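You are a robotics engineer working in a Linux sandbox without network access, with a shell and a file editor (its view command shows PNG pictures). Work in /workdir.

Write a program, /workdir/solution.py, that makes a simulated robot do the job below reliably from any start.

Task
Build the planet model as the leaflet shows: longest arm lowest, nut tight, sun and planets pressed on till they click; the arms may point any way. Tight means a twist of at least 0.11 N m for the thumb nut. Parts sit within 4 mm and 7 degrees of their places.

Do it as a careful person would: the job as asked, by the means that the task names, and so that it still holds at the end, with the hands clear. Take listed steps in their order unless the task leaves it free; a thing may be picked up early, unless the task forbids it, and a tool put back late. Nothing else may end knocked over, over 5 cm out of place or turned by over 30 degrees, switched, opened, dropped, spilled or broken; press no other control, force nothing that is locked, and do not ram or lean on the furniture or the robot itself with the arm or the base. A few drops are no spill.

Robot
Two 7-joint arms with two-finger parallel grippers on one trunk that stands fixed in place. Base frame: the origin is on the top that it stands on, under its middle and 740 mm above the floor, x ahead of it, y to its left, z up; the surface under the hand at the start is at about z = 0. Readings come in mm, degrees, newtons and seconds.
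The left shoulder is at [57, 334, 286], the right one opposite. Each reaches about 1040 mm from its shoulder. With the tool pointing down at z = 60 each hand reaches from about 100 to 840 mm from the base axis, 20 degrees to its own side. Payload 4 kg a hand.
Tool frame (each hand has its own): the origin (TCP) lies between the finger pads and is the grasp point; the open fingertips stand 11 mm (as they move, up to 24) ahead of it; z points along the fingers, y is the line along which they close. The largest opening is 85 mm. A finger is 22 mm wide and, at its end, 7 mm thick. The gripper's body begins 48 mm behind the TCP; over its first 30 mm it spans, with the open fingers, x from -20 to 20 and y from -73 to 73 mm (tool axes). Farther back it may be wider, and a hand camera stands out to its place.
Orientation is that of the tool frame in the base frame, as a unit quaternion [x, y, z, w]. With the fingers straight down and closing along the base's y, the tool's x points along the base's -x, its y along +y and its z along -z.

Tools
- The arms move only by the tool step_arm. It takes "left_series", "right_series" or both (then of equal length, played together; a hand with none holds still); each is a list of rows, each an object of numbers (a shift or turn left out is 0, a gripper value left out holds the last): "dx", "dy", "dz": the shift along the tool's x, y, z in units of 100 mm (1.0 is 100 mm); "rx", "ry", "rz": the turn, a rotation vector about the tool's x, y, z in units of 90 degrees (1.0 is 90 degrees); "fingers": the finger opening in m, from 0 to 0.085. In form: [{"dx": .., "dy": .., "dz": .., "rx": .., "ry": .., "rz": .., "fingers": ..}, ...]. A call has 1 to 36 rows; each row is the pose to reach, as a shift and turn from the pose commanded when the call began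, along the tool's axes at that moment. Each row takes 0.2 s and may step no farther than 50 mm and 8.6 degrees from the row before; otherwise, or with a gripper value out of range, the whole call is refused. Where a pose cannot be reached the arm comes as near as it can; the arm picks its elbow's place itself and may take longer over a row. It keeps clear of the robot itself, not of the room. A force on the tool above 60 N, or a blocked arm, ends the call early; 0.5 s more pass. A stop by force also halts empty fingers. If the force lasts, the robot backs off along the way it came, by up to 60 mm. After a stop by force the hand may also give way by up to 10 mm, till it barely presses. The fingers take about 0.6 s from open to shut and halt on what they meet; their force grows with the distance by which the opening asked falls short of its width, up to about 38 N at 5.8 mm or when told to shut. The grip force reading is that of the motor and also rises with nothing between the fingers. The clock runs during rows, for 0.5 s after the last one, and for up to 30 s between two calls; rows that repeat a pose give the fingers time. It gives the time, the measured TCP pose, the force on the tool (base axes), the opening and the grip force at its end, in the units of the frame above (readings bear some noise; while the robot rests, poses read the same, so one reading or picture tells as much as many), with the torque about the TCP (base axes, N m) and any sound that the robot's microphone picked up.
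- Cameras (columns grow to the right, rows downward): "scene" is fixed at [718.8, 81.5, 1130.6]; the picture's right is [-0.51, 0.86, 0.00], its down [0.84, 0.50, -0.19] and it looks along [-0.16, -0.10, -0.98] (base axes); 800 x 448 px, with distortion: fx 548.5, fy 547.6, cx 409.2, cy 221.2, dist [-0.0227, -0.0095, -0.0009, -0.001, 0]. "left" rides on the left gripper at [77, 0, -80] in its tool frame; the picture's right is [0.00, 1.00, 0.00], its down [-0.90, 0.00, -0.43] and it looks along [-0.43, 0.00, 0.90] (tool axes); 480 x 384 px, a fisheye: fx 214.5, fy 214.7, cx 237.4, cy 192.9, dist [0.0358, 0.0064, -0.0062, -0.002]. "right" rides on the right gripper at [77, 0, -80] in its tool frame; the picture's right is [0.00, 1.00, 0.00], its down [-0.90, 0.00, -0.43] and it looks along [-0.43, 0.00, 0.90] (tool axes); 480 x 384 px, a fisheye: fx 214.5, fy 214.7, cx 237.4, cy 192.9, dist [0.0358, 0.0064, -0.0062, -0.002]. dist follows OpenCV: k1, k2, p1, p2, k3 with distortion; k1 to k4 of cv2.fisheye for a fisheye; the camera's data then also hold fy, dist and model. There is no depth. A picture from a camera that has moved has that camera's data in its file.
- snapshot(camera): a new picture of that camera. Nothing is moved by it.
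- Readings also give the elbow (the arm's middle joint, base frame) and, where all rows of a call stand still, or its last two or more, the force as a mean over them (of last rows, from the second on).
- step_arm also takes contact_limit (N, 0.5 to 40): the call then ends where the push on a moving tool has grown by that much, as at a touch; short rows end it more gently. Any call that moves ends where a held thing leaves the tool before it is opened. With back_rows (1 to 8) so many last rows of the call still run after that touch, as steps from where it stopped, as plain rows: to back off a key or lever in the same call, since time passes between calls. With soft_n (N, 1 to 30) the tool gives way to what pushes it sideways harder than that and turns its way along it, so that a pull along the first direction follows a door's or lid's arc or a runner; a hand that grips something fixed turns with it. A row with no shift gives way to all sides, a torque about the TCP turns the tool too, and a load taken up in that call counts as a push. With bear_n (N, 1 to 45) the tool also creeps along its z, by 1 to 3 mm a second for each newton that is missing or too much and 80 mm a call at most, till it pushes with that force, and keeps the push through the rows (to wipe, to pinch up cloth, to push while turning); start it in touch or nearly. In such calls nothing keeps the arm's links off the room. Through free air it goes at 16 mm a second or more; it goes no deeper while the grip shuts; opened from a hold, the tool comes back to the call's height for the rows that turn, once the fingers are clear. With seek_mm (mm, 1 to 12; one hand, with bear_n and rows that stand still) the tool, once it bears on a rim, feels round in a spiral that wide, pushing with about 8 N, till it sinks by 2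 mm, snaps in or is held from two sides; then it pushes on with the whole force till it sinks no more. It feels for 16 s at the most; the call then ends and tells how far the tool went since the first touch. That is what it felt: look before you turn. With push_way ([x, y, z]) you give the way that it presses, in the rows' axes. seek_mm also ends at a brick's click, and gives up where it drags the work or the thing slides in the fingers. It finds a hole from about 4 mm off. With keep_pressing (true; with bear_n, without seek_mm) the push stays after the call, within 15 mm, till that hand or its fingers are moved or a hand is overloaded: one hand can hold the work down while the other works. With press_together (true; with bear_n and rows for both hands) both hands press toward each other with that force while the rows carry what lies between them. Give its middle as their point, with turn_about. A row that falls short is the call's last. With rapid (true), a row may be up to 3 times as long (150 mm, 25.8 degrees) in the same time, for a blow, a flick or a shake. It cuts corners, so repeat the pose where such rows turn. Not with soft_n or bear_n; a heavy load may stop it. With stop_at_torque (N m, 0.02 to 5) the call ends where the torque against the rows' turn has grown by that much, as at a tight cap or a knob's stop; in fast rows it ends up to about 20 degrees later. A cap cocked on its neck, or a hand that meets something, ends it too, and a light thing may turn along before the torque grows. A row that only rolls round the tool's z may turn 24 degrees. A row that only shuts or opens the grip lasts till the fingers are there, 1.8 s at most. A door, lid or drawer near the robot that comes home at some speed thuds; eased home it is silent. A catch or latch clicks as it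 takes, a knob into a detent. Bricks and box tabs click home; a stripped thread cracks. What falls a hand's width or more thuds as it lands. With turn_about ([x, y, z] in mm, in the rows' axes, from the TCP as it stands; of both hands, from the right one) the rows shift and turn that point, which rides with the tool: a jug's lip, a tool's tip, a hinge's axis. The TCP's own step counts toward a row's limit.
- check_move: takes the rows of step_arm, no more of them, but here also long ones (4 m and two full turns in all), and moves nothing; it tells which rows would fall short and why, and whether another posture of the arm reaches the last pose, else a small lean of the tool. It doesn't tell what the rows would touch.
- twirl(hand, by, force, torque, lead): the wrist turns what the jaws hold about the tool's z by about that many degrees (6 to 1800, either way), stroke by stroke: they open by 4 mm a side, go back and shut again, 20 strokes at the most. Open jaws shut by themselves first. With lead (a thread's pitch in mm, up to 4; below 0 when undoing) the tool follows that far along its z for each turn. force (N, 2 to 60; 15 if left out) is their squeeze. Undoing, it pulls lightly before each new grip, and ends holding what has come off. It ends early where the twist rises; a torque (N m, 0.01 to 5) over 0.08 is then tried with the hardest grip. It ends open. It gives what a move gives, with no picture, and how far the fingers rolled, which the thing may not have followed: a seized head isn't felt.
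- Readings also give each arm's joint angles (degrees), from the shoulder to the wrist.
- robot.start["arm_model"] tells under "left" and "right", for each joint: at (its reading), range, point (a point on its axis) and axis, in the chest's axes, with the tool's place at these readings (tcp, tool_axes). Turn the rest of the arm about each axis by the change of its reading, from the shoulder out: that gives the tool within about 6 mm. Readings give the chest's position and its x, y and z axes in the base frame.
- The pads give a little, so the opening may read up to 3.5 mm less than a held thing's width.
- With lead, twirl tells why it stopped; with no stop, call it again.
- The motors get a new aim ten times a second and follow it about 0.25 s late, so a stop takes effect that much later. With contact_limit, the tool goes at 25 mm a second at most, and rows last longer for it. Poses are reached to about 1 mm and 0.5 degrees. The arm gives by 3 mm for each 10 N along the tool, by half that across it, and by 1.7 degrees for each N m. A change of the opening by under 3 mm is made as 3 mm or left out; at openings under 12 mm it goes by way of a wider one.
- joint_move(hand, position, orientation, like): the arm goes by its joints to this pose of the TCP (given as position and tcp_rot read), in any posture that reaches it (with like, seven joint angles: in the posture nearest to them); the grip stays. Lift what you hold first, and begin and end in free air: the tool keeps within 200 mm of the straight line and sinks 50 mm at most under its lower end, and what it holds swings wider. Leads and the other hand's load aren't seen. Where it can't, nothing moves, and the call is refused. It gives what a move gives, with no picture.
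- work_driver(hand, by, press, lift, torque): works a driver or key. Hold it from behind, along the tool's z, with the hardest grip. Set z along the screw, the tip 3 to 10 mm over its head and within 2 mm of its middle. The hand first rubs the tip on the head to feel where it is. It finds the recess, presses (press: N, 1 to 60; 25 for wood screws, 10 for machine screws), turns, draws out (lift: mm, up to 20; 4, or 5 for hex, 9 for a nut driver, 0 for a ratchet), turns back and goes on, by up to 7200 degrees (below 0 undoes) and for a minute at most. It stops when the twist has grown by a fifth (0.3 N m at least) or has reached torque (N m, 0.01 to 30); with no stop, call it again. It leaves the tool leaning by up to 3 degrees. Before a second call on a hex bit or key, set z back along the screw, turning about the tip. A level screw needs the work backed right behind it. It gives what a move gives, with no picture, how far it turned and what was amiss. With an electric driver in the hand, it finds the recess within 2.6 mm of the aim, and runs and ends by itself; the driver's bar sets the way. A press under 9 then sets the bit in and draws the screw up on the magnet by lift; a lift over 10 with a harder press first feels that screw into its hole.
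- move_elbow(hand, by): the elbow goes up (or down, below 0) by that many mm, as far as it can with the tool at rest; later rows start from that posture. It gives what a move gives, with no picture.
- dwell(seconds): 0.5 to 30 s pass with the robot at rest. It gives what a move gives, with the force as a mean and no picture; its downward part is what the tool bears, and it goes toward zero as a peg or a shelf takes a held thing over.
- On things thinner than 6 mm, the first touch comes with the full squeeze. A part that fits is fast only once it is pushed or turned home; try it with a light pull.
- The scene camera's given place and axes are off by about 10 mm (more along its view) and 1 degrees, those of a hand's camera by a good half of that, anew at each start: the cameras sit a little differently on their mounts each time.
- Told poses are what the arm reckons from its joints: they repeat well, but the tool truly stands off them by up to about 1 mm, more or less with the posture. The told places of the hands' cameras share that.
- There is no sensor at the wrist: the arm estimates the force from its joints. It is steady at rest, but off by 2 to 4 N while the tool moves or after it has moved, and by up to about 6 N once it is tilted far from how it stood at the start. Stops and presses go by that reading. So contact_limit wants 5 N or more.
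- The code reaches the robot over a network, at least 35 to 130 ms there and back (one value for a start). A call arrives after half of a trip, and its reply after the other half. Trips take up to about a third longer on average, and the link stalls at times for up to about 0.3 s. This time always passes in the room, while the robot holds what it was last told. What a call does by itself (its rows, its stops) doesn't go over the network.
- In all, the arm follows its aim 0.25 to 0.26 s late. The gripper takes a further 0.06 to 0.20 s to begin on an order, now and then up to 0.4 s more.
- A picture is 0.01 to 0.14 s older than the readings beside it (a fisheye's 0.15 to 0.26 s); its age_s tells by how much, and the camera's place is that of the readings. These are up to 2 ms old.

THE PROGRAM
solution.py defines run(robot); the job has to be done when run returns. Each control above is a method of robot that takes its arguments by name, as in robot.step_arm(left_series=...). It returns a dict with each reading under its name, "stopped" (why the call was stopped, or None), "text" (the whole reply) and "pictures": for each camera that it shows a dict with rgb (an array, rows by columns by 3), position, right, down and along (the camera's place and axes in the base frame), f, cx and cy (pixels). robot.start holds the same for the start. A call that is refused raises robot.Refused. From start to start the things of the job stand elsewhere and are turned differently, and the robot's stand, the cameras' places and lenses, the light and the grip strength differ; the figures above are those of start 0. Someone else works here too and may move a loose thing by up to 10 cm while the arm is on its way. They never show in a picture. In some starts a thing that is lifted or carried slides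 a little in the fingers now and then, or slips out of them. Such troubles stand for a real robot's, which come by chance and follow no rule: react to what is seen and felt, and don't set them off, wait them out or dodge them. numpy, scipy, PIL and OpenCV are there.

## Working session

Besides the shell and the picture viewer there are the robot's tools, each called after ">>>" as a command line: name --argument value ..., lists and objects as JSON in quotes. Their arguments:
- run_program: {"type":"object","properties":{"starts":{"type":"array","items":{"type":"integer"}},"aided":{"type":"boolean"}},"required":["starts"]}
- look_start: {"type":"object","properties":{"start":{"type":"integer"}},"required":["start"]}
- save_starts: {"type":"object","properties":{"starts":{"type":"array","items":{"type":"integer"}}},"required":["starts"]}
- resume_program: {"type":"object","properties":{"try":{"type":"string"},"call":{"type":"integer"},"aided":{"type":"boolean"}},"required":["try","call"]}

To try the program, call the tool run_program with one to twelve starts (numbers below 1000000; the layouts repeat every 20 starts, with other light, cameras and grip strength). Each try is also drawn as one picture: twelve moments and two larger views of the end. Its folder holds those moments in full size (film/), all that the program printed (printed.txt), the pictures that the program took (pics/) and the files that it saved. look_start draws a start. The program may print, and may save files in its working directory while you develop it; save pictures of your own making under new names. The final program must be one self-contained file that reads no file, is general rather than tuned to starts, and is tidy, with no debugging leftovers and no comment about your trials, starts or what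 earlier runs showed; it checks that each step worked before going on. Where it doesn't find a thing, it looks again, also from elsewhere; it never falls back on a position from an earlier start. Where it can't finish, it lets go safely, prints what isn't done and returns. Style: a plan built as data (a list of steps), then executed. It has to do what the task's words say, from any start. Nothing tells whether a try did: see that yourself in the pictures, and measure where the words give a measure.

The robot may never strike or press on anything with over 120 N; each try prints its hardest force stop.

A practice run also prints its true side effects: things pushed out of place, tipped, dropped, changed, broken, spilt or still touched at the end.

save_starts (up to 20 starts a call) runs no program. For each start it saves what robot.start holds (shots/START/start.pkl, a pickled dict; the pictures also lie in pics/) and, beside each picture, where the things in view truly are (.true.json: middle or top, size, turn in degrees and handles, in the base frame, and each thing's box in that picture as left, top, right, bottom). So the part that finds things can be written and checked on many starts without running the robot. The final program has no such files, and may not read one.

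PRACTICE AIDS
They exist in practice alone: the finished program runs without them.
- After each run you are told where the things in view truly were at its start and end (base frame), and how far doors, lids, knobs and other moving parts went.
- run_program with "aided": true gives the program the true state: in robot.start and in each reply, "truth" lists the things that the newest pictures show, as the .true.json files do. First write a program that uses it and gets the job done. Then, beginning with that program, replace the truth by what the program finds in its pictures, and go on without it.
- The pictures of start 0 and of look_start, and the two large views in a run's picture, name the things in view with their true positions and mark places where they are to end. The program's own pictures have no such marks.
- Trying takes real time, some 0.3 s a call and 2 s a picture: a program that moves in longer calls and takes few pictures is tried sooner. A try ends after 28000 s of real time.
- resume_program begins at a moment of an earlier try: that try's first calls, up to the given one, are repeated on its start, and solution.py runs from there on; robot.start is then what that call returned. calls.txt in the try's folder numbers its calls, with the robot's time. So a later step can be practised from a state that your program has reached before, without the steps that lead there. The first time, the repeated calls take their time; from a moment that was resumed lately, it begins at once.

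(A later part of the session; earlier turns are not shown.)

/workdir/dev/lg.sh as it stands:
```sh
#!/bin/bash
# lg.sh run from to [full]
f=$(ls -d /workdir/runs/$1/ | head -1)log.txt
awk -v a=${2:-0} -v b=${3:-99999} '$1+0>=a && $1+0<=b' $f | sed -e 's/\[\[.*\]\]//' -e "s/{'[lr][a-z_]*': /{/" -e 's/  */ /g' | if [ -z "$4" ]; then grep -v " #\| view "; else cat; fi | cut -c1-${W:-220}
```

>>> run_program --starts '[142,160,161,162,163,164,165,166,167,168,169,170]'

```text
start 142: the program ran to its end; ended at 2124 s after 1446 calls; force stops 0; side effects: none; picture: runs/044_start142/film.png
truly, at the start (base frame, mm): planet model base middle [480.0, -20.0, 74.0], turned 90.0 degrees; planet arm middle [379.0, -285.0, 52.0], turned 90.0 degrees; planet arm middle [437.0, -251.0, 47.0], turned -90.0 degrees; planet arm middle [345.0, -485.0, 35.0], turned -164.0 degrees; planet arm middle [620.0, -188.0, 38.0], turned 5.0 degrees; planet arm middle [625.0, -443.0, 30.0], turned 55.0 degrees; planet arm middle [379.0, 142.0, 29.0], turned 90.0 degrees; planet arm middle [340.0, 371.0, 25.0], turned -172.0 degrees; planet arm middle [638.0, 19.0, 20.0], turned 0.0 degrees; brass collar middle [662.0, 181.0, 10.0], turned -83.0 degrees; model neptune ball middle [422.0, 231.0, 18.0], turned -93.0 degrees; model uranus ball middle [471.0, 406.0, 9.0], turned 43.0 degrees; model saturn ball middle [362.0, 280.0, 20.0], turned -114.0 degrees; model jupiter ball middle [600.0, 372.0, 23.0], turned 177.0 degrees; model mars ball middle [413.0, 293.0, 15.0], turned -24.0 degrees; model earth ball middle [352.0, -40.0, 17.0], turned -93.0 degrees
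truly, at the end (base frame, mm): planet model base middle [480.0, -20.0, 74.0], turned 90.0 degrees; planet arm middle [491.0, 72.0, 72.0], turned 83.0 degrees; planet arm middle [440.0, -91.0, 76.0], turned -120.0 degrees; planet arm middle [508.0, 39.0, 81.0], turned 65.0 degrees; planet arm middle [505.0, -62.0, 85.0], turned -59.0 degrees; planet arm middle [467.0, -54.0, 90.0], turned -112.0 degrees; planet arm middle [475.0, 6.0, 94.0], turned 100.0 degrees; planet arm middle [495.0, -11.0, 99.0], turned 32.0 degrees; planet arm middle [472.0, -22.0, 103.0], turned -170.0 degrees; brass collar middle [480.0, -20.0, 106.0], turned -128.0 degrees; model neptune ball middle [504.0, 183.0, 120.0], turned 136.0 degrees; model uranus ball middle [390.0, -177.0, 120.0], turned -45.0 degrees; model saturn ball middle [544.0, 115.0, 122.0], turned 52.0 degrees; model jupiter ball middle [540.0, -120.0, 125.0], turned -111.0 degrees; model mars ball middle [446.0, -106.0, 117.0], turned -103.0 degrees; model earth ball middle [467.0, 51.0, 119.0], turned 8.0 degrees
2124 end 1446 calls 206 views

start 160: the program ran to its end; ended at 1744 s after 1179 calls; force stops 0; side effects: none; picture: runs/044_start160/film.png
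truly, at the start (base frame, mm): planet model base middle [480.0, -20.0, 74.0], turned 90.0 degrees; planet arm middle [379.0, -285.0, 52.0], turned 90.0 degrees; planet arm middle [437.0, -251.0, 47.0], turned -90.0 degrees; planet arm middle [458.0, -477.0, 43.0], turned -88.0 degrees; planet arm middle [553.0, -219.0, 38.0], turned -90.0 degrees; planet arm middle [611.0, -342.0, 34.0], turned 90.0 degrees; planet arm middle [367.0, 196.0, 29.0], turned 126.0 degrees; planet arm middle [355.0, 361.0, 25.0], turned -177.0 degrees; planet arm middle [660.0, -85.0, 18.0], turned 75.0 degrees; brass collar middle [521.0, 394.0, 10.0], turned -6.0 degrees; model neptune ball middle [408.0, 306.0, 18.0], turned 17.0 degrees; model uranus ball middle [580.0, 107.0, 18.0], turned -58.0 degrees; model saturn ball middle [466.0, 228.0, 20.0], turned 94.0 degrees; model jupiter ball middle [640.0, 140.0, 23.0], turned -119.0 degrees; model mars ball middle [308.0, -83.0, 7.0], turned 132.0 degrees; model earth ball middle [367.0, -100.0, 17.0], turned 157.0 degrees
truly, at the end (base frame, mm): planet model base middle [481.0, -20.0, 74.0], turned 90.0 degrees; planet arm middle [414.0, 44.0, 72.0], turned 136.0 degrees; planet arm middle [462.0, -99.0, 76.0], turned -104.0 degrees; planet arm middle [484.0, 45.0, 81.0], turned 88.0 degrees; planet arm middle [434.0, -11.0, 85.0], turned 168.0 degrees; planet arm middle [483.0, -57.0, 90.0], turned -87.0 degrees; planet arm middle [469.0, 3.0, 94.0], turned 117.0 degrees; planet arm middle [495.0, -10.0, 99.0], turned 38.0 degrees; planet arm middle [474.0, -25.0, 103.0], turned -151.0 degrees; brass collar middle [481.0, -21.0, 106.0], turned -106.0 degrees; model neptune ball middle [333.0, 122.0, 120.0], turned -53.0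 degrees; model uranus ball middle [439.0, -196.0, 120.0], turned 23.0 degrees; model saturn ball middle [487.0, 129.0, 122.0], turned -21.0 degrees; model jupiter ball middle [367.0, 3.0, 125.0], turned -59.0 degrees; model mars ball middle [486.0, -113.0, 117.0], turned -116.0 degrees; model earth ball middle [448.0, 44.0, 119.0], turned -162.0 degrees
1744 end 1179 calls 181 views

start 161: the program ran to its end; ended at 2340 s after 1586 calls; force stops 0; side effects: none; picture: runs/044_start161/film.png
truly, at the start (base frame, mm): planet model base middle [447.0, -1.0, 74.0], turned -40.0 degrees; planet arm middle [208.0, -116.0, 52.0], turned 45.0 degrees; planet arm middle [273.0, -133.0, 47.0], turned -135.0 degrees; planet arm middle [270.0, -217.0, 43.0], turned 45.0 degrees; planet arm middle [378.0, -192.0, 38.0], turned -135.0 degrees; planet arm middle [171.0, -378.0, 26.0], turned -133.0 degrees; planet arm middle [510.0, 186.0, 29.0], turned 45.0 degrees; planet arm middle [462.0, 361.0, 17.0], turned 16.0 degrees; planet arm middle [510.0, -145.0, 20.0], turned 45.0 degrees; brass collar middle [703.0, 242.0, 14.0], turned 114.0 degrees; model neptune ball middle [510.0, 117.0, 18.0], turned -44.0 degrees; model uranus ball middle [635.0, -61.0, 18.0], turned 19.0 degrees; model saturn ball middle [616.0, 265.0, 20.0], turned 114.0 degrees; model jupiter ball middle [771.0, 170.0, 23.0], turned 20.0 degrees; model mars ball middle [367.0, 95.0, 15.0], turned 172.0 degrees; model earth ball middle [666.0, 335.0, 17.0], turned 54.0 degrees
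truly, at the end (base frame, mm): planet model base middle [447.0, -2.0, 74.0], turned -40.0 degrees; planet arm middle [531.0, 36.0, 72.0], turned 24.0 degrees; planet arm middle [371.0, -29.0, 76.0], turned -160.0 degrees; planet arm middle [510.0, 16.0, 81.0], turned 16.0 degrees; planet arm middle [417.0, -41.0, 85.0], turned -127.0 degrees; planet arm middle [410.0, -5.0, 90.0], turned -176.0 degrees; planet arm middle [445.0, 25.0, 94.0], turned 93.0 degrees; planet arm middle [460.0, -13.0, 99.0], turned -39.0 degrees; planet arm middle [439.0, 2.0, 103.0], turned 152.0 degrees; brass collar middle [447.0, -2.0, 106.0], turned 170.0 degrees; model neptune ball middle [634.0, 82.0, 120.0], turned 177.0 degrees; model uranus ball middle [277.0, -64.0, 120.0], turned -121.0 degrees; model saturn ball middle [591.0, 40.0, 122.0], turned 13.0 degrees; model jupiter ball middle [377.0, -95.0, 125.0], turned 49.0 degrees; model mars ball middle [355.0, -9.0, 117.0], turned 75.0 degrees; model earth ball middle [442.0, 71.0, 119.0], turned -35.0 degrees
2340 end 1586 calls 211 views

start 162: the program ran to its end; ended at 2787 s after 1793 calls; force stops 0; side effects: none; picture: runs/044_start162/film.png
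truly, at the start (base frame, mm): planet model base middle [480.0, -20.0, 74.0], turned 90.0 degrees; planet arm middle [379.0, -285.0, 52.0], turned 90.0 degrees; planet arm middle [437.0, -251.0, 47.0], turned -90.0 degrees; planet arm middle [345.0, -485.0, 35.0], turned -164.0 degrees; planet arm middle [620.0, -188.0, 38.0], turned 5.0 degrees; planet arm middle [625.0, -443.0, 30.0], turned 55.0 degrees; planet arm middle [379.0, 142.0, 29.0], turned 90.0 degrees; planet arm middle [340.0, 371.0, 25.0], turned -172.0 degrees; planet arm middle [638.0, 19.0, 20.0], turned 0.0 degrees; brass collar middle [662.0, 181.0, 10.0], turned -83.0 degrees; model neptune ball middle [422.0, 231.0, 18.0], turned -93.0 degrees; model uranus ball middle [471.0, 406.0, 9.0], turned 43.0 degrees; model saturn ball middle [362.0, 280.0, 20.0], turned -114.0 degrees; model jupiter ball middle [600.0, 372.0, 23.0], turned 177.0 degrees; model mars ball middle [413.0, 293.0, 15.0], turned -24.0 degrees; model earth ball middle [352.0, -40.0, 17.0], turned -93.0 degrees
truly, at the end (base frame, mm): planet model base middle [480.0, -20.0, 74.0], turned 90.0 degrees; planet arm middle [490.0, 72.0, 72.0], turned 84.0 degrees; planet arm middle [444.0, -93.0, 76.0], turned -116.0 degrees; planet arm middle [509.0, 38.0, 81.0], turned 64.0 degrees; planet arm middle [505.0, -62.0, 85.0], turned -60.0 degrees; planet arm middle [467.0, -54.0, 90.0], turned -111.0 degrees; planet arm middle [475.0, 6.0, 94.0], turned 101.0 degrees; planet arm middle [498.0, -22.0, 99.0], turned -4.0 degrees; planet arm middle [472.0, -21.0, 103.0], turned -173.0 degrees; brass collar middle [480.0, -20.0, 106.0], turned -121.0 degrees; model neptune ball middle [503.0, 183.0, 120.0], turned 38.0 degrees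; model uranus ball middle [400.0, -183.0, 120.0], turned -14.0 degrees; model saturn ball middle [547.0, 114.0, 122.0], turned 134.0 degrees; model jupiter ball middle [539.0, -120.0, 125.0], turned -43.0 degrees; model mars ball middle [447.0, -106.0, 117.0], turned 16.0 degrees; model earth ball middle [467.0, 51.0, 119.0], turned 87.0 degrees
1511   Venus could not be turned the right way up
2787 end 1793 calls 242 views

start 163: the program ran to its end; ended at 3131 s after 2239 calls; force stops 0; side effects: none; picture: runs/044_start163/film.png
truly, at the start (base frame, mm): planet model base middle [469.0, -29.0, 74.0], turned -173.0 degrees; planet arm middle [379.0, -285.0, 52.0], turned 90.0 degrees; planet arm middle [437.0, -251.0, 47.0], turned -90.0 degrees; planet arm middle [479.0, -504.0, 38.0], turned -70.0 degrees; planet arm middle [553.0, -219.0, 38.0], turned -90.0 degrees; planet arm middle [595.0, -393.0, 34.0], turned -70.0 degrees; planet arm middle [379.0, 142.0, 29.0], turned 90.0 degrees; planet arm middle [251.0, 264.0, 17.0], turned -127.0 degrees; planet arm middle [634.0, -203.0, 20.0], turned -153.0 degrees; brass collar middle [481.0, 96.0, 14.0], turned -86.0 degrees; model neptune ball middle [366.0, 367.0, 18.0], turned -73.0 degrees; model uranus ball middle [631.0, 2.0, 18.0], turned 93.0 degrees; model saturn ball middle [444.0, 180.0, 20.0], turned -138.0 degrees; model jupiter ball middle [616.0, -80.0, 23.0], turned -115.0 degrees; model mars ball middle [355.0, 268.0, 15.0], turned -55.0 degrees; model earth ball middle [414.0, 361.0, 17.0], turned -69.0 degrees
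truly, at the end (base frame, mm): planet model base middle [469.0, -29.0, 74.0], turned -173.0 degrees; planet arm middle [485.0, -120.0, 72.0], turned -80.0 degrees; planet arm middle [444.0, -106.0, 76.0], turned -108.0 degrees; planet arm middle [411.0, 1.0, 81.0], turned 153.0 degrees; planet arm middle [494.0, -71.0, 85.0], turned -59.0 degrees; planet arm middle [434.0, -39.0, 90.0], turned -163.0 degrees; planet arm middle [448.0, -12.0, 94.0], turned 143.0 degrees; planet arm middle [486.0, -26.0, 99.0], turned 8.0 degrees; planet arm middle [466.0, -37.0, 103.0], turned -112.0 degrees; model neptune ball middle [504.0, -231.0, 120.0], turned -53.0 degrees; model uranus ball middle [414.0, -201.0, 120.0], turned 134.0 degrees; model saturn ball middle [336.0, 40.0, 122.0], turned -78.0 degrees; model jupiter ball middle [529.0, -129.0, 125.0], turned 66.0 degrees; model mars ball middle [381.0, -55.0, 117.0], turned -176.0 degrees; model earth ball middle [411.0, 16.0, 119.0], turned -88.0 degrees; model venus ball middle [523.0, -21.0, 118.0], turned 104.0 degrees
244   Uranus arm caught on the post, 81 mm above its place
1332   Mercury could not be turned the right way up
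1877   Mercury could not be turned the right way up
2200   the fingers met something beside Mercury
3131 end 2239 calls 270 views

start 164: the program ran to its end; ended at 2399 s after 1612 calls; force stops 0; side effects: none; picture: runs/044_start164/film.png
truly, at the start (base frame, mm): planet model base middle [480.0, 80.0, 74.0], turned 90.0 degrees; planet arm middle [379.0, -185.0, 52.0], turned 90.0 degrees; planet arm middle [437.0, -151.0, 47.0], turned -90.0 degrees; planet arm middle [563.0, -386.0, 35.0], turned -21.0 degrees; planet arm middle [553.0, -119.0, 38.0], turned -90.0 degrees; planet arm middle [611.0, -242.0, 34.0], turned 90.0 degrees; planet arm middle [212.0, 339.0, 21.0], turned 130.0 degrees; planet arm middle [371.0, 471.0, 25.0], turned 95.0 degrees; planet arm middle [654.0, -67.0, 19.0], turned -114.0 degrees; brass collar middle [564.0, 356.0, 14.0], turned 130.0 degrees; model neptune ball middle [375.0, 338.0, 18.0], turned 114.0 degrees; model uranus ball middle [586.0, 413.0, 18.0], turned -57.0 degrees; model saturn ball middle [416.0, 232.0, 20.0], turned 75.0 degrees; model jupiter ball middle [649.0, 82.0, 23.0], turned -54.0 degrees; model mars ball middle [457.0, 409.0, 15.0], turned -77.0 degrees; model earth ball middle [280.0, 220.0, 9.0], turned -136.0 degrees
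truly, at the end (base frame, mm): planet model base middle [480.0, 80.0, 74.0], turned 90.0 degrees; planet arm middle [503.0, 169.0, 72.0], turned 76.0 degrees; planet arm middle [455.0, 3.0, 76.0], turned -108.0 degrees; planet arm middle [420.0, 105.0, 81.0], turned 157.0 degrees; planet arm middle [499.0, 35.0, 85.0], turned -68.0 degrees; planet arm middle [456.0, 52.0, 90.0], turned -131.0 degrees; planet arm middle [488.0, 105.0, 94.0], turned 74.0 degrees; planet arm middle [497.0, 75.0, 99.0], turned -16.0 degrees; planet arm middle [472.0, 82.0, 103.0], turned 164.0 degrees; brass collar middle [480.0, 80.0, 106.0], turned 79.0 degrees; model neptune ball middle [530.0, 278.0, 120.0], turned 85.0 degrees; model uranus ball middle [424.0, -93.0, 120.0], turned 92.0 degrees; model saturn ball middle [342.0, 138.0, 122.0], turned -13.0 degrees; model jupiter ball middle [524.0, -28.0, 125.0], turned 41.0 degrees; model mars ball middle [420.0, 10.0, 117.0], turned -22.0 degrees; model earth ball middle [500.0, 150.0, 119.0], turned 120.0 degrees
378   the right hand did not get there: stopped in row 1 (right hand): the held thing left the tool; the commanded pose is now the measured one
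382   Saturn arm slipped out of the fingers
382   the right hand did not get there: stopped in row 1 (right hand): the held thing left the tool; the commanded pose is now the measured one
577   the right hand did not get there: stopped in row 1 (right hand): the held thing left the tool; the commanded pose is now the measured one
580   Mars arm slipped out of the fingers
615   the right hand did not get there: stopped in row 2 (right hand): the held thing left the tool; the commanded pose is now the measured one
619   Mars arm slipped out of the fingers
728   the right hand did not get there: stopped in row 2 (right hand): the held thing left the tool; the commanded pose is now the measured one
732   Earth arm slipped out of the fingers
964   the right hand did not get there: stopped in row 6 (right hand): the held thing left the tool; the commanded pose is now the measured one
967   Mercury arm slipped out of the fingers
1053   the left hand did not get there: stopped in row 2 (left hand): the held thing left the tool; the commanded pose is now the measured one
1055   collar slipped out of the fingers
1056   the left hand did not get there: stopped in row 1 (left hand): the held thing left the tool; the commanded pose is now the measured one
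1792   Mars did not find its pin
2399 end 1612 calls 218 views

start 165: the program ran to its end; ended at 1774 s after 1224 calls; force stops 0; side effects: none; picture: runs/044_start165/film.png
truly, at the start (base frame, mm): planet model base middle [467.0, 71.0, 74.0], turned 45.0 degrees; planet arm middle [208.0, -45.0, 52.0], turned 45.0 degrees; planet arm middle [273.0, -62.0, 47.0], turned -135.0 degrees; planet arm middle [270.0, -147.0, 43.0], turned 45.0 degrees; planet arm middle [378.0, -121.0, 38.0], turned -135.0 degrees; planet arm middle [188.0, -292.0, 26.0], turned 156.0 degrees; planet arm middle [483.0, 269.0, 29.0], turned -139.0 degrees; planet arm middle [648.0, 392.0, 25.0], turned -128.0 degrees; planet arm middle [500.0, -132.0, 20.0], turned -29.0 degrees; brass collar middle [764.0, 236.0, 14.0], turned -109.0 degrees; model neptune ball middle [548.0, 349.0, 18.0], turned 177.0 degrees; model uranus ball middle [628.0, 47.0, 18.0], turned 1.0 degrees; model saturn ball middle [392.0, 210.0, 13.0], turned -159.0 degrees; model jupiter ball middle [585.0, -14.0, 23.0], turned 116.0 degrees; model mars ball middle [708.0, 347.0, 15.0], turned -143.0 degrees; model earth ball middle [612.0, 232.0, 17.0], turned -2.0 degrees
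truly, at the end (base frame, mm): planet model base middle [467.0, 71.0, 74.0], turned 45.0 degrees; planet arm middle [512.0, -10.0, 72.0], turned -61.0 degrees; planet arm middle [393.0, 39.0, 76.0], turned -157.0 degrees; planet arm middle [406.0, 95.0, 81.0], turned 159.0 degrees; planet arm middle [439.0, 32.0, 85.0], turned -125.0 degrees; planet arm middle [481.0, 105.0, 90.0], turned 66.0 degrees; planet arm middle [440.0, 73.0, 94.0], turned 177.0 degrees; planet arm middle [473.0, 55.0, 99.0], turned -70.0 degrees; planet arm middle [464.0, 79.0, 103.0], turned 113.0 degrees; brass collar middle [467.0, 71.0, 106.0], turned -147.0 degrees; model neptune ball middle [567.0, -108.0, 120.0], turned 86.0 degrees; model uranus ball middle [301.0, -1.0, 120.0], turned 53.0 degrees; model saturn ball middle [327.0, 126.0, 122.0], turned -128.0 degrees; model jupiter ball middle [400.0, -23.0, 125.0], turned -144.0 degrees; model mars ball middle [504.0, 156.0, 117.0], turned 140.0 degrees; model earth ball middle [394.0, 76.0, 119.0], turned 30.0 degrees
518   Venus arm slipped out of the fingers
520   the left hand did not get there: stopped in row 1 (left hand): the held thing left the tool; the commanded pose is now the measured one
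1774 end 1224 calls 184 views

start 166: the program ran to its end; ended at 2421 s after 1579 calls; force stops 0; side effects: none; picture: runs/044_start166/film.png
truly, at the start (base frame, mm): planet model base middle [426.0, 11.0, 74.0], turned 44.0 degrees; planet arm middle [206.0, -108.0, 52.0], turned 45.0 degrees; planet arm middle [271.0, -125.0, 47.0], turned -135.0 degrees; planet arm middle [269.0, -210.0, 43.0], turned 45.0 degrees; planet arm middle [376.0, -184.0, 38.0], turned -135.0 degrees; planet arm middle [252.0, -363.0, 34.0], turned -178.0 degrees; planet arm middle [522.0, 213.0, 29.0], turned -52.0 degrees; planet arm middle [610.0, 358.0, 24.0], turned -61.0 degrees; planet arm middle [621.0, -97.0, 17.0], turned -79.0 degrees; brass collar middle [589.0, -29.0, 14.0], turned -16.0 degrees; model neptune ball middle [715.0, 308.0, 18.0], turned 179.0 degrees; model uranus ball middle [696.0, 83.0, 18.0], turned -123.0 degrees; model saturn ball middle [667.0, 233.0, 20.0], turned -18.0 degrees; model jupiter ball middle [619.0, 100.0, 23.0], turned 18.0 degrees; model mars ball middle [462.0, 383.0, 7.0], turned 83.0 degrees; model earth ball middle [531.0, 102.0, 17.0], turned -143.0 degrees
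truly, at the end (base frame, mm): planet model base middle [426.0, 12.0, 74.0], turned 44.0 degrees; planet arm middle [474.0, -69.0, 72.0], turned -60.0 degrees; planet arm middle [355.0, -27.0, 76.0], turned -151.0 degrees; planet arm middle [438.0, 76.0, 81.0], turned 80.0 degrees; planet arm middle [402.0, -30.0, 85.0], turned -120.0 degrees; planet arm middle [448.0, -17.0, 90.0], turned -54.0 degrees; planet arm middle [414.0, 36.0, 94.0], turned 116.0 degrees; planet arm middle [443.0, 18.0, 99.0], turned 19.0 degrees; planet arm middle [424.0, 4.0, 103.0], turned -108.0 degrees; model neptune ball middle [530.0, -165.0, 120.0], turned -51.0 degrees; model uranus ball middle [267.0, -75.0, 120.0], turned -173.0 degrees; model saturn ball middle [453.0, 159.0, 122.0], turned -58.0 degrees; model jupiter ball middle [369.0, -89.0, 125.0], turned -21.0 degrees; model mars ball middle [481.0, -62.0, 117.0], turned 153.0 degrees; model earth ball middle [394.0, 78.0, 119.0], turned -143.0 degrees; model venus ball middle [477.0, 29.0, 118.0], turned 111.0 degrees
336   the fingers shut to 0 mm instead of holding Uranus arm
667   Uranus arm is nowhere to be seen
2421 end 1579 calls 225 views

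start 167: the program ran to its end; ended at 2049 s after 1346 calls; force stops 0; side effects: none; picture: runs/044_start167/film.png
truly, at the start (base frame, mm): planet model base middle [467.0, 0.0, 74.0], turned 45.0 degrees; planet arm middle [208.0, -116.0, 52.0], turned 45.0 degrees; planet arm middle [273.0, -133.0, 47.0], turned -135.0 degrees; planet arm middle [270.0, -217.0, 43.0], turned 45.0 degrees; planet arm middle [378.0, -192.0, 38.0], turned -135.0 degrees; planet arm middle [320.0, -352.0, 34.0], turned -81.0 degrees; planet arm middle [510.0, 186.0, 29.0], turned 45.0 degrees; planet arm middle [606.0, 282.0, 25.0], turned 45.0 degrees; planet arm middle [549.0, -160.0, 20.0], turned 60.0 degrees; brass collar middle [790.0, 93.0, 14.0], turned 104.0 degrees; model neptune ball middle [531.0, 336.0, 10.0], turned 168.0 degrees; model uranus ball middle [666.0, -79.0, 10.0], turned -83.0 degrees; model saturn ball middle [646.0, 206.0, 20.0], turned -104.0 degrees; model jupiter ball middle [831.0, 136.0, 23.0], turned 101.0 degrees; model mars ball middle [645.0, 346.0, 15.0], turned -106.0 degrees; model earth ball middle [518.0, 123.0, 17.0], turned -150.0 degrees
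truly, at the end (base frame, mm): planet model base middle [467.0, 0.0, 74.0], turned 45.0 degrees; planet arm middle [375.0, -6.0, 72.0], turned -176.0 degrees; planet arm middle [396.0, -38.0, 76.0], turned -152.0 degrees; planet arm middle [404.0, 18.0, 81.0], turned 165.0 degrees; planet arm middle [443.0, -42.0, 85.0], turned -119.0 degrees; planet arm middle [477.0, -35.0, 90.0], turned -74.0 degrees; planet arm middle [453.0, 23.0, 94.0], turned 121.0 degrees; planet arm middle [485.0, -2.0, 99.0], turned -8.0 degrees; planet arm middle [462.0, -6.0, 103.0], turned -131.0 degrees; brass collar middle [467.0, 0.0, 106.0], turned 91.0 degrees; model neptune ball middle [263.0, -14.0, 120.0], turned -103.0 degrees; model uranus ball middle [308.0, -86.0, 120.0], turned 160.0 degrees; model saturn ball middle [323.0, 40.0, 122.0], turned 79.0 degrees; model jupiter ball middle [411.0, -101.0, 125.0], turned -179.0 degrees; model mars ball middle [492.0, -88.0, 117.0], turned -5.0 degrees; model earth ball middle [430.0, 62.0, 119.0], turned -179.0 degrees
1043   Mercury did not find its pin
1551   the left hand did not get there: stopped in row 7 (left hand): the held thing left the tool; the commanded pose is now the measured one
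1552   Saturn slipped out of the fingers
2049 end 1346 calls 196 views

start 168: the program ran to its end; ended at 1742 s after 1154 calls; force stops 0; side effects: none; picture: runs/044_start168/film.png
truly, at the start (base frame, mm): planet model base middle [480.0, -20.0, 74.0], turned 90.0 degrees; planet arm middle [379.0, -285.0, 52.0], turned 90.0 degrees; planet arm middle [437.0, -251.0, 47.0], turned -90.0 degrees; planet arm middle [426.0, -475.0, 35.0], turned -165.0 degrees; planet arm middle [566.0, -205.0, 38.0], turned -10.0 degrees; planet arm middle [579.0, -289.0, 34.0], turned 177.0 degrees; planet arm middle [379.0, 142.0, 29.0], turned 90.0 degrees; planet arm middle [314.0, 277.0, 21.0], turned -139.0 degrees; planet arm middle [613.0, -49.0, 20.0], turned 92.0 degrees; brass collar middle [543.0, 200.0, 14.0], turned 37.0 degrees; model neptune ball middle [421.0, 250.0, 18.0], turned 165.0 degrees; model uranus ball middle [532.0, 315.0, 18.0], turned 156.0 degrees; model saturn ball middle [418.0, 336.0, 20.0], turned 124.0 degrees; model jupiter ball middle [474.0, 365.0, 23.0], turned 89.0 degrees; model mars ball middle [433.0, 135.0, 15.0], turned -87.0 degrees; model earth ball middle [331.0, -49.0, 9.0], turned 24.0 degrees
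truly, at the end (base frame, mm): planet model base middle [480.0, -20.0, 74.0], turned 90.0 degrees; planet arm middle [487.0, 73.0, 72.0], turned 86.0 degrees; planet arm middle [432.0, -85.0, 76.0], turned -127.0 degrees; planet arm middle [420.0, 6.0, 81.0], turned 157.0 degrees; planet arm middle [476.0, -68.0, 85.0], turned -96.0 degrees; planet arm middle [450.0, -40.0, 90.0], turned -147.0 degrees; planet arm middle [466.0, 3.0, 94.0], turned 122.0 degrees; planet arm middle [494.0, -9.0, 99.0], turned 41.0 degrees; planet arm middle [479.0, -29.0, 103.0], turned -97.0 degrees; model neptune ball middle [494.0, 184.0, 120.0], turned -35.0 degrees; model uranus ball middle [372.0, -165.0, 120.0], turned -20.0 degrees; model saturn ball middle [343.0, 39.0, 122.0], turned 73.0 degrees; model jupiter ball middle [469.0, -136.0, 125.0], turned 112.0 degrees; model mars ball middle [403.0, -71.0, 117.0], turned 100.0 degrees; model earth ball middle [442.0, 42.0, 119.0], turned 103.0 degrees; model venus ball middle [521.0, 15.0, 118.0], turned -111.0 degrees
292   the right hand did not get there: stopped in row 1 (right hand): the held thing left the tool; the commanded pose is now the measured one
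295   Jupiter arm slipped out of the fingers
1742 end 1154 calls 185 views

start 169: the program ran to its end; ended at 2720 s after 1773 calls; force stops 0; side effects: none; picture: runs/044_start169/film.png
truly, at the start (base frame, mm): planet model base middle [467.0, 0.0, 74.0], turned 45.0 degrees; planet arm middle [208.0, -116.0, 52.0], turned 45.0 degrees; planet arm middle [273.0, -133.0, 47.0], turned -135.0 degrees; planet arm middle [270.0, -217.0, 43.0], turned 45.0 degrees; planet arm middle [378.0, -192.0, 38.0], turned -135.0 degrees; planet arm middle [279.0, -308.0, 34.0], turned -141.0 degrees; planet arm middle [436.0, 166.0, 29.0], turned 46.0 degrees; planet arm middle [622.0, 277.0, 25.0], turned -50.0 degrees; planet arm middle [632.0, -80.0, 19.0], turned -135.0 degrees; brass collar middle [819.0, 189.0, 14.0], turned 53.0 degrees; model neptune ball middle [666.0, 335.0, 18.0], turned 159.0 degrees; model uranus ball middle [773.0, 296.0, 9.0], turned -59.0 degrees; model saturn ball middle [517.0, 220.0, 20.0], turned 16.0 degrees; model jupiter ball middle [537.0, -130.0, 23.0], turned -147.0 degrees; model mars ball middle [528.0, 99.0, 15.0], turned 51.0 degrees; model earth ball middle [475.0, 359.0, 9.0], turned -178.0 degrees
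truly, at the end (base frame, mm): planet model base middle [467.0, -1.0, 74.0], turned 44.0 degrees; planet arm middle [375.0, 9.0, 72.0], turned 174.0 degrees; planet arm middle [395.0, -37.0, 76.0], turned -153.0 degrees; planet arm middle [409.0, 27.0, 81.0], turned 154.0 degrees; planet arm middle [442.0, -43.0, 85.0], turned -122.0 degrees; planet arm middle [432.0, -6.0, 90.0], turned -172.0 degrees; planet arm middle [455.0, 23.0, 94.0], turned 118.0 degrees; planet arm middle [485.0, -5.0, 99.0], turned -14.0 degrees; planet arm middle [463.0, -8.0, 103.0], turned -121.0 degrees; brass collar middle [468.0, -1.0, 106.0], turned 33.0 degrees; model neptune ball middle [263.0, 21.0, 120.0], turned 169.0 degrees; model uranus ball middle [305.0, -82.0, 120.0], turned 150.0 degrees; model saturn ball middle [333.0, 64.0, 122.0], turned -138.0 degrees; model jupiter ball middle [407.0, -100.0, 125.0], turned 20.0 degrees; model mars ball middle [377.0, -14.0, 117.0], turned -2.0 degrees; model earth ball middle [434.0, 63.0, 119.0], turned 130.0 degrees
531   the fingers shut to 0 mm instead of holding Venus arm
802   Venus arm is nowhere to be seen
852   the fingers shut to 54 mm instead of holding Venus arm
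2720 end 1773 calls 253 views

start 170: the program ran to its end; ended at 1677 s after 1124 calls; force stops 1, the hardest at 60 N; side effects: none; picture: runs/044_start170/film.png
truly, at the start (base frame, mm): planet model base middle [480.0, 80.0, 74.0], turned 90.0 degrees; planet arm middle [379.0, -185.0, 52.0], turned 90.0 degrees; planet arm middle [437.0, -151.0, 47.0], turned -90.0 degrees; planet arm middle [456.0, -389.0, 39.0], turned -83.0 degrees; planet arm middle [553.0, -119.0, 38.0], turned -90.0 degrees; planet arm middle [584.0, -391.0, 26.0], turned -123.0 degrees; planet arm middle [379.0, 242.0, 29.0], turned 90.0 degrees; planet arm middle [333.0, 367.0, 25.0], turned -167.0 degrees; planet arm middle [643.0, -27.0, 20.0], turned 11.0 degrees; brass collar middle [644.0, 364.0, 14.0], turned -150.0 degrees; model neptune ball middle [308.0, 232.0, 10.0], turned 138.0 degrees; model uranus ball middle [506.0, 288.0, 18.0], turned -58.0 degrees; model saturn ball middle [446.0, 343.0, 20.0], turned 158.0 degrees; model jupiter ball middle [497.0, 227.0, 23.0], turned 174.0 degrees; model mars ball middle [459.0, 442.0, 16.0], turned -54.0 degrees; model earth ball middle [385.0, 471.0, 17.0], turned 60.0 degrees
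truly, at the end (base frame, mm): planet model base middle [501.0, -20.0, 74.0], turned 92.0 degrees; planet arm middle [439.0, -90.0, 72.0], turned -132.0 degrees; planet arm middle [499.0, -101.0, 76.0], turned -91.0 degrees; planet arm middle [446.0, -56.0, 81.0], turned -147.0 degrees; planet arm middle [511.0, -68.0, 85.0], turned -78.0 degrees; planet arm middle [514.0, 84.0, 47.0], turned -8.0 degrees; planet arm middle [474.0, 128.0, 33.0], turned 165.0 degrees; planet arm middle [437.0, 98.0, 36.0], turned -139.0 degrees; planet arm middle [489.0, 85.0, 45.0], turned 40.0 degrees; brass collar middle [485.0, 81.0, 48.0], turned -53.0 degrees; model neptune ball middle [308.0, 232.0, 10.0], turned 138.0 degrees; model uranus ball middle [511.0, 272.0, 18.0], turned -58.0 degrees; model saturn ball middle [451.0, 327.0, 20.0], turned 158.0 degrees; model jupiter ball middle [502.0, 211.0, 23.0], turned 174.0 degrees; model mars ball middle [463.0, 426.0, 15.0], turned -54.0 degrees; model earth ball middle [390.0, 454.0, 17.0], turned 60.0 degrees
246   Neptune arm caught on the post, 79 mm above its place
297   Neptune arm caught on the post, 70 mm above its place
576   the fingers shut to 0 mm instead of holding Venus arm
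759   Venus arm is nowhere to be seen
886   Mercury arm is not to be seen at its place
947   collar is not to be seen at its place
967   collar is not to be seen at its place
1031   collar is not where it seemed to be
1196   there is no room to take collar
1282   there is no room to take collar
1369   there is no room to take collar
1441   there is no room to take collar
1653   collar is not where it seemed to be
1667   the right hand did not get there: out of reach
1677 NOT done: put the collar on the post
1677 NOT done: put the nut on the post
1677 NOT done: tighten the nut
1677 NOT done: press Mercury on
1677 NOT done: press Venus on
1677 NOT done: press Earth on
1677 NOT done: press Mars on
1677 NOT done: press Jupiter on
1677 NOT done: press Saturn on
1677 NOT done: press Uranus on
1677 NOT done: press Neptune on
1677 NOT done: press the sun on
1677 end 1124 calls 250 views
```

```bash
cd /workdir/dev; W=200 ./lg.sh 044_start170 130 470
```

```text
157 search Neptune arm scores 0.59 0.37 q 0.76 <[ 379.1 -278.5 13.4] tilt0@35 x@90>
157 search Saturn arm scores q None
157 = locate Neptune arm -> [v28 v29] <[ 379.1 -278.5 13.4] tilt0@35 x@90> (3.2s)
157 = choose_grasp Neptune arm -> [23.69 right <[ 379.2 -226.5 35.5] tilt168@-91 x@-90> 12.00] (0.1s)
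168 = pick Neptune arm -> None <[45.8 0.5 32.3] tilt168@-1 x@-180>12.1 (3.4s)
169 = fit_in_hand Neptune arm v31 -> 0.88 <[45.4 0. 32.4] tilt163@-2 x@-180> (0.0s)
169 = best_goal Neptune arm -> None (0.1s)
169 > set_down Neptune arm
169 = choose_grasp Neptune arm -> [8.40 right <[ 501.4 -152.6 34.1] tilt179@-61 x@117> 12.00] (0.1s)
190 = set_down Neptune arm -> None <[ 480.1 -111.7 13. ] tilt1@125 x@-63> (1.3s)
190 > pick Neptune arm
190 > locate Neptune arm
190 = choose_grasp Neptune arm -> [3.78 right <[ 501.3 -153.2 34.3] tilt179@-55 x@117> 12.00] (0.1s)
195 search Neptune arm scores 0.76 q 0.72 <[ 480.8 -111.8 13.3] tilt1@-147 x@-63>
195 search Saturn arm scores q None
195 search Saturn arm scores q None
195 = locate Neptune arm -> [v32 v33] <[ 480.8 -111.8 13.3] tilt1@-147 x@-63> (1.7s)
195 = choose_grasp Neptune arm -> [3.18 right <[ 502.3 -153.6 33.7] tilt179@33 x@117> 12.00] (0.1s)
204 = pick Neptune arm -> None <[47.3 0.2 20.6] tilt180@99 x@-180>12.1 (1.9s)
205 = fit_in_hand Neptune arm v35 -> 0.86 <[47.6 0. 21. ] tilt178@-13 x@-180> (0.0s)
205 = best_goal Neptune arm -> <[480.6 79.4 32.6] tilt0@0 x@-136> (0.1s)
205 > thread_on Neptune arm
211 = fit_in_hand Neptune arm v36 -> 0.83 <[47.7 0.1 20.9] tilt178@-11 x@-180> (0.0s)
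211 = measure_post [v36] -> 0.40 [481. 79.21 0. ] (0.0s)
215 keys {'stopped in row 10 (right hand)': 'the force on the tool changed by as much as was asked; the c'}
216 keys {'stopped in row 4 (right hand)': 'the force on the tool changed by as much as was asked; the c'}
233 keys {'the right tool went since the first touch': '[1.5, -1.4, -1.3]'}
234 keys {'stopped in row 3 (right hand)': 'the force on the tool changed by as much as was asked; the c'}
235 > set_down Neptune arm
235 = choose_grasp Neptune arm -> [9.44 right <[ 501.6 -152.9 33. ] tilt180@-52 x@117> 12.00] (0.1s)
246 = set_down Neptune arm -> None <[ 480.4 -111. 12.5] tilt0@-37 x@-63> (0.6s)
246 PRINT Neptune arm caught on the post, 79 mm above its place
250 = is_on Neptune arm -> False (0.0s)
250 > pick Neptune arm
250 > locate Neptune arm
250 = choose_grasp Neptune arm -> [3.57 right <[ 501.9 -152.8 32.8] tilt180@143 x@117> 12.00] (0.1s)
257 search Neptune arm scores 0.77 q 0.73 <[ 481.1 -111.4 13.1] tilt1@-146 x@-63>
257 search Saturn arm scores q None
257 search Saturn arm scores q None
257 = locate Neptune arm -> [v37 v38] <[ 481.1 -111.4 13.1] tilt1@-146 x@-63> (2.3s)
257 = choose_grasp Neptune arm -> [3.18 right <[ 502.4 -153.4 33.5] tilt179@34 x@117> 12.00] (0.1s)
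267 = pick Neptune arm -> None <[46.5 -0. 20.7] tilt180@-38 x@-180>12.1 (2.4s)
268 = fit_in_hand Neptune arm v40 -> 0.85 <[47. -0.1 21.1] tilt178@-20 x@-180> (0.0s)
268 = best_goal Neptune arm -> <[481. 79.2 32.6] tilt0@0 x@-136> (0.1s)
268 > thread_on Neptune arm
275 = fit_in_hand Neptune arm v41 -> 0.83 <[47. 0. 21.] tilt178@-10 x@-180> (0.0s)
275 = measure_post [v41] -> 0.24 [480.76 79.17 0. ] (0.0s)
286 > set_down Neptune arm
286 = choose_grasp Neptune arm -> [9.45 right <[ 501.7 -152.8 33. ] tilt180@-52 x@117> 12.00] (0.1s)
297 = set_down Neptune arm -> None <[ 480.6 -111. 12.7] tilt0@-90 x@-63> (0.5s)
297 PRINT Neptune arm caught on the post, 70 mm above its place
308 = is_on Neptune arm -> False (0.0s)
308 > pick Neptune arm
308 > locate Neptune arm
308 = choose_grasp Neptune arm -> [9.43 right <[ 502.1 -152.9 32.9] tilt180@90 x@117> 12.00] (0.1s)
317 search Neptune arm scores 0.76 q 0.73 <[ 481.2 -111.3 13. ] tilt1@-144 x@-63>
317 search Saturn arm scores q None
317 search Saturn arm scores q None
317 = locate Neptune arm -> [v42 v43] <[ 481.2 -111.3 13. ] tilt1@-144 x@-63> (2.5s)
317 = choose_grasp Neptune arm -> [3.30 right <[ 502.7 -153.2 33.4] tilt179@36 x@117> 12.00] (0.1s)
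327 = pick Neptune arm -> None <[46.9 -0. 20.4] tilt180@160 x@-180>12.1 (2.7s)
328 = fit_in_hand Neptune arm v45 -> 0.83 <[47. -0.2 20.6] tilt179@-19 x@180> (0.0s)
328 = best_goal Neptune arm -> <[480.8 79.2 32.6] tilt0@0 x@-136> (0.1s)
328 > thread_on Neptune arm
335 = fit_in_hand Neptune arm v46 -> 0.86 <[47.2 -0. 20.6] tilt177@7 x@-180> (0.0s)
335 = measure_post [v46] -> 0.23 [480.55 79.28 0. ] (0.0s)
342 keys {'stopped in row 30 (right hand)': 'the force on the tool changed by as much as was asked; the c'}
342 = thread_on Neptune arm <[480.8 79.2 32.6] tilt0@0 x@-136> -> None (0.4s)
346 > confirm Neptune arm
347 = shows_at Neptune arm [v47] <[480.6 79.3 32.6] tilt0@0 x@-136> -> True (0.0s)
347 = confirm Neptune arm right -> None (0.0s)
347 PRINT done: put the Neptune arm on the post
347 STEP 1 put the Uranus arm on the post after call 236
347 = is_on Uranus arm -> False (0.0s)
347 > pick Uranus arm
347 > locate Uranus arm
347 = choose_grasp Uranus arm -> [3.42 right <[ 438.3 -117.3 34.6] tilt176@-162 x@90> 12.00] (0.1s)
352 search Uranus arm scores 0.76 q 0.72 <[437.5 -70.7 13.1] tilt0@-173 x@-90>
352 search Saturn arm scores q None
352 search Saturn arm scores q None
352 = locate Uranus arm -> [v48 v49] <[437.5 -70.7 13.1] tilt0@-173 x@-90> (0.8s)
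352 = choose_grasp Uranus arm -> [0.93 right <[ 437.4 -117.7 33.6] tilt180@7 x@90> 12.00] (0.1s)
363 = pick Uranus arm -> None <[47. 0. 20.3] tilt180@-6 x@180>12.1 (1.0s)
364 = fit_in_hand Uranus arm v51 -> 0.83 <[47.5 0. 20.8] tilt177@-15 x@-180> (0.0s)
364 = best_goal Uranus arm -> <[480.6 79.3 41.6] tilt0@0 x@-96> (0.0s)
364 > thread_on Uranus arm
368 = fit_in_hand Uranus arm v52 -> 0.80 <[47.5 -0.1 20.7] tilt177@-30 x@-180> (0.0s)
368 = measure_post [v52] -> 0.10 [480.64 79.33 0. ] (0.0s)
378 keys {'stopped in row 27 (right hand)': 'the force on the tool changed by as much as was asked; the c'}
378 = thread_on Uranus arm <[480.6 79.3 41.6] tilt0@0 x@-96> -> None (0.3s)
381 > confirm Uranus arm
382 = shows_at Uranus arm [v53] <[480.6 79.3 41.6] tilt0@0 x@-96> -> True (0.0s)
382 = confirm Uranus arm right -> None (0.0s)
382 PRINT done: put the Uranus arm on the post
382 STEP 2 put the Saturn arm on the post after call 267
382 = is_on Saturn arm -> False (0.0s)
382 > pick Saturn arm
382 > locate Saturn arm
382 > search_for Saturn arm
394 search Saturn arm scores 0.64 q 0.80 <[ 390.6 -346.5 4.5] tilt6@-65 x@-88>
394 = search_for Saturn arm -> None (0.9s)
394 = choose_grasp Saturn arm -> [32.67 right <[ 392.1 -387.2 22.5] tilt177@115 x@92> 12.00] (0.1s)
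403 search Saturn arm scores 0.66 q 0.75 <[ 390.9 -346.2 5.5] tilt0@-168 x@-86>
403 = locate Saturn arm -> [v56 v57] <[ 390.9 -346.2 5.5] tilt0@-168 x@-86> (1.6s)
403 = choose_grasp Saturn arm -> [5.35 right <[ 393.7 -393.1 25.9] tilt180@12 x@94> 12.00] (0.1s)
411 = pick Saturn arm -> None <[46.7 -0.5 21.3] tilt180@-29 x@-180>12.1 (1.8s)
412 = fit_in_hand Saturn arm v59 -> 0.72 <[46.8 -0.4 21.1] tilt178@-127 x@180> (0.0s)
412 = best_goal Saturn arm -> <[480.6 79.3 50.8] tilt0@0 x@-152> (0.0s)
412 > thread_on Saturn arm
421 = fit_in_hand Saturn arm v60 -> 0.87 <[47. -0. 21.4] tilt178@-22 x@-180> (0.0s)
421 = measure_post [v60] -> 0.17 [480.77 79.22 0. ] (0.0s)
430 keys {'stopped in row 25 (right hand)': 'the force on the tool changed by as much as was asked; the c'}
430 = thread_on Saturn arm <[480.6 79.3 50.8] tilt0@0 x@-152> -> None (0.7s)
433 > confirm Saturn arm
434 = shows_at Saturn arm [v61] <[480.8 79.2 50.8] tilt0@0 x@-152> -> True (0.0s)
434 = confirm Saturn arm right -> None (0.0s)
434 PRINT done: put the Saturn arm on the post
434 STEP 3 put the Jupiter arm on the post after call 308
434 = is_on Jupiter arm -> False (0.0s)
434 > pick Jupiter arm
434 > locate Jupiter arm
434 = choose_grasp Jupiter arm -> [9.78 right <[ 554.2 -117.5 34.1] tilt178@-142 x@90> 12.00] (0.1s)
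443 search Jupiter arm scores 0.81 q 0.72 <[553.6 -70.6 13.3] tilt1@-148 x@-90>
443 = locate Jupiter arm -> [v62 v63] <[553.6 -70.6 13.3] tilt1@-148 x@-90> (0.7s)
443 = choose_grasp Jupiter arm -> [5.72 right <[ 553.4 -117.7 33.5] tilt179@32 x@90> 12.00] (0.1s)
452 = pick Jupiter arm -> None <[47. -0. 19.9] tilt180@92 x@-180>12.1 (0.9s)
453 = fit_in_hand Jupiter arm v65 -> 0.78 <[47.2 -0. 20.3] tilt177@-4 x@-180> (0.0s)
453 = best_goal Jupiter arm -> <[480.8 79.2 59.8] tilt0@0 x@-68> (0.1s)
453 > thread_on Jupiter arm
458 = fit_in_hand Jupiter arm v66 -> 0.83 <[47.3 -0.1 20.1] tilt178@-42 x@-180> (0.0s)
458 = measure_post [v66] -> 0.15 [480.91 79.24 0. ] (0.0s)
465 keys {'stopped in row 23 (right hand)': 'the force on the tool changed by as much as was asked; the c'}
465 = thread_on Jupiter arm <[480.8 79.2 59.8] tilt0@0 x@-68> -> None (0.3s)
469 > confirm Jupiter arm
470 = shows_at Jupiter arm [v67] <[480.9 79.2 59.8] tilt0@0 x@-68> -> True (0.0s)
470 = confirm Jupiter arm right -> None (0.0s)
470 PRINT done: put the Jupiter arm on the post
470 STEP 4 put the Mars arm on the post after call 338
470 = is_on Mars arm -> False (0.0s)
470 > pick Mars arm
470 > locate Mars arm
470 = choose_grasp Mars arm -> [10.64 right <[ 579.4 -400.2 26.8] tilt179@-173 x@57> 12.00] (0.0s)
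```

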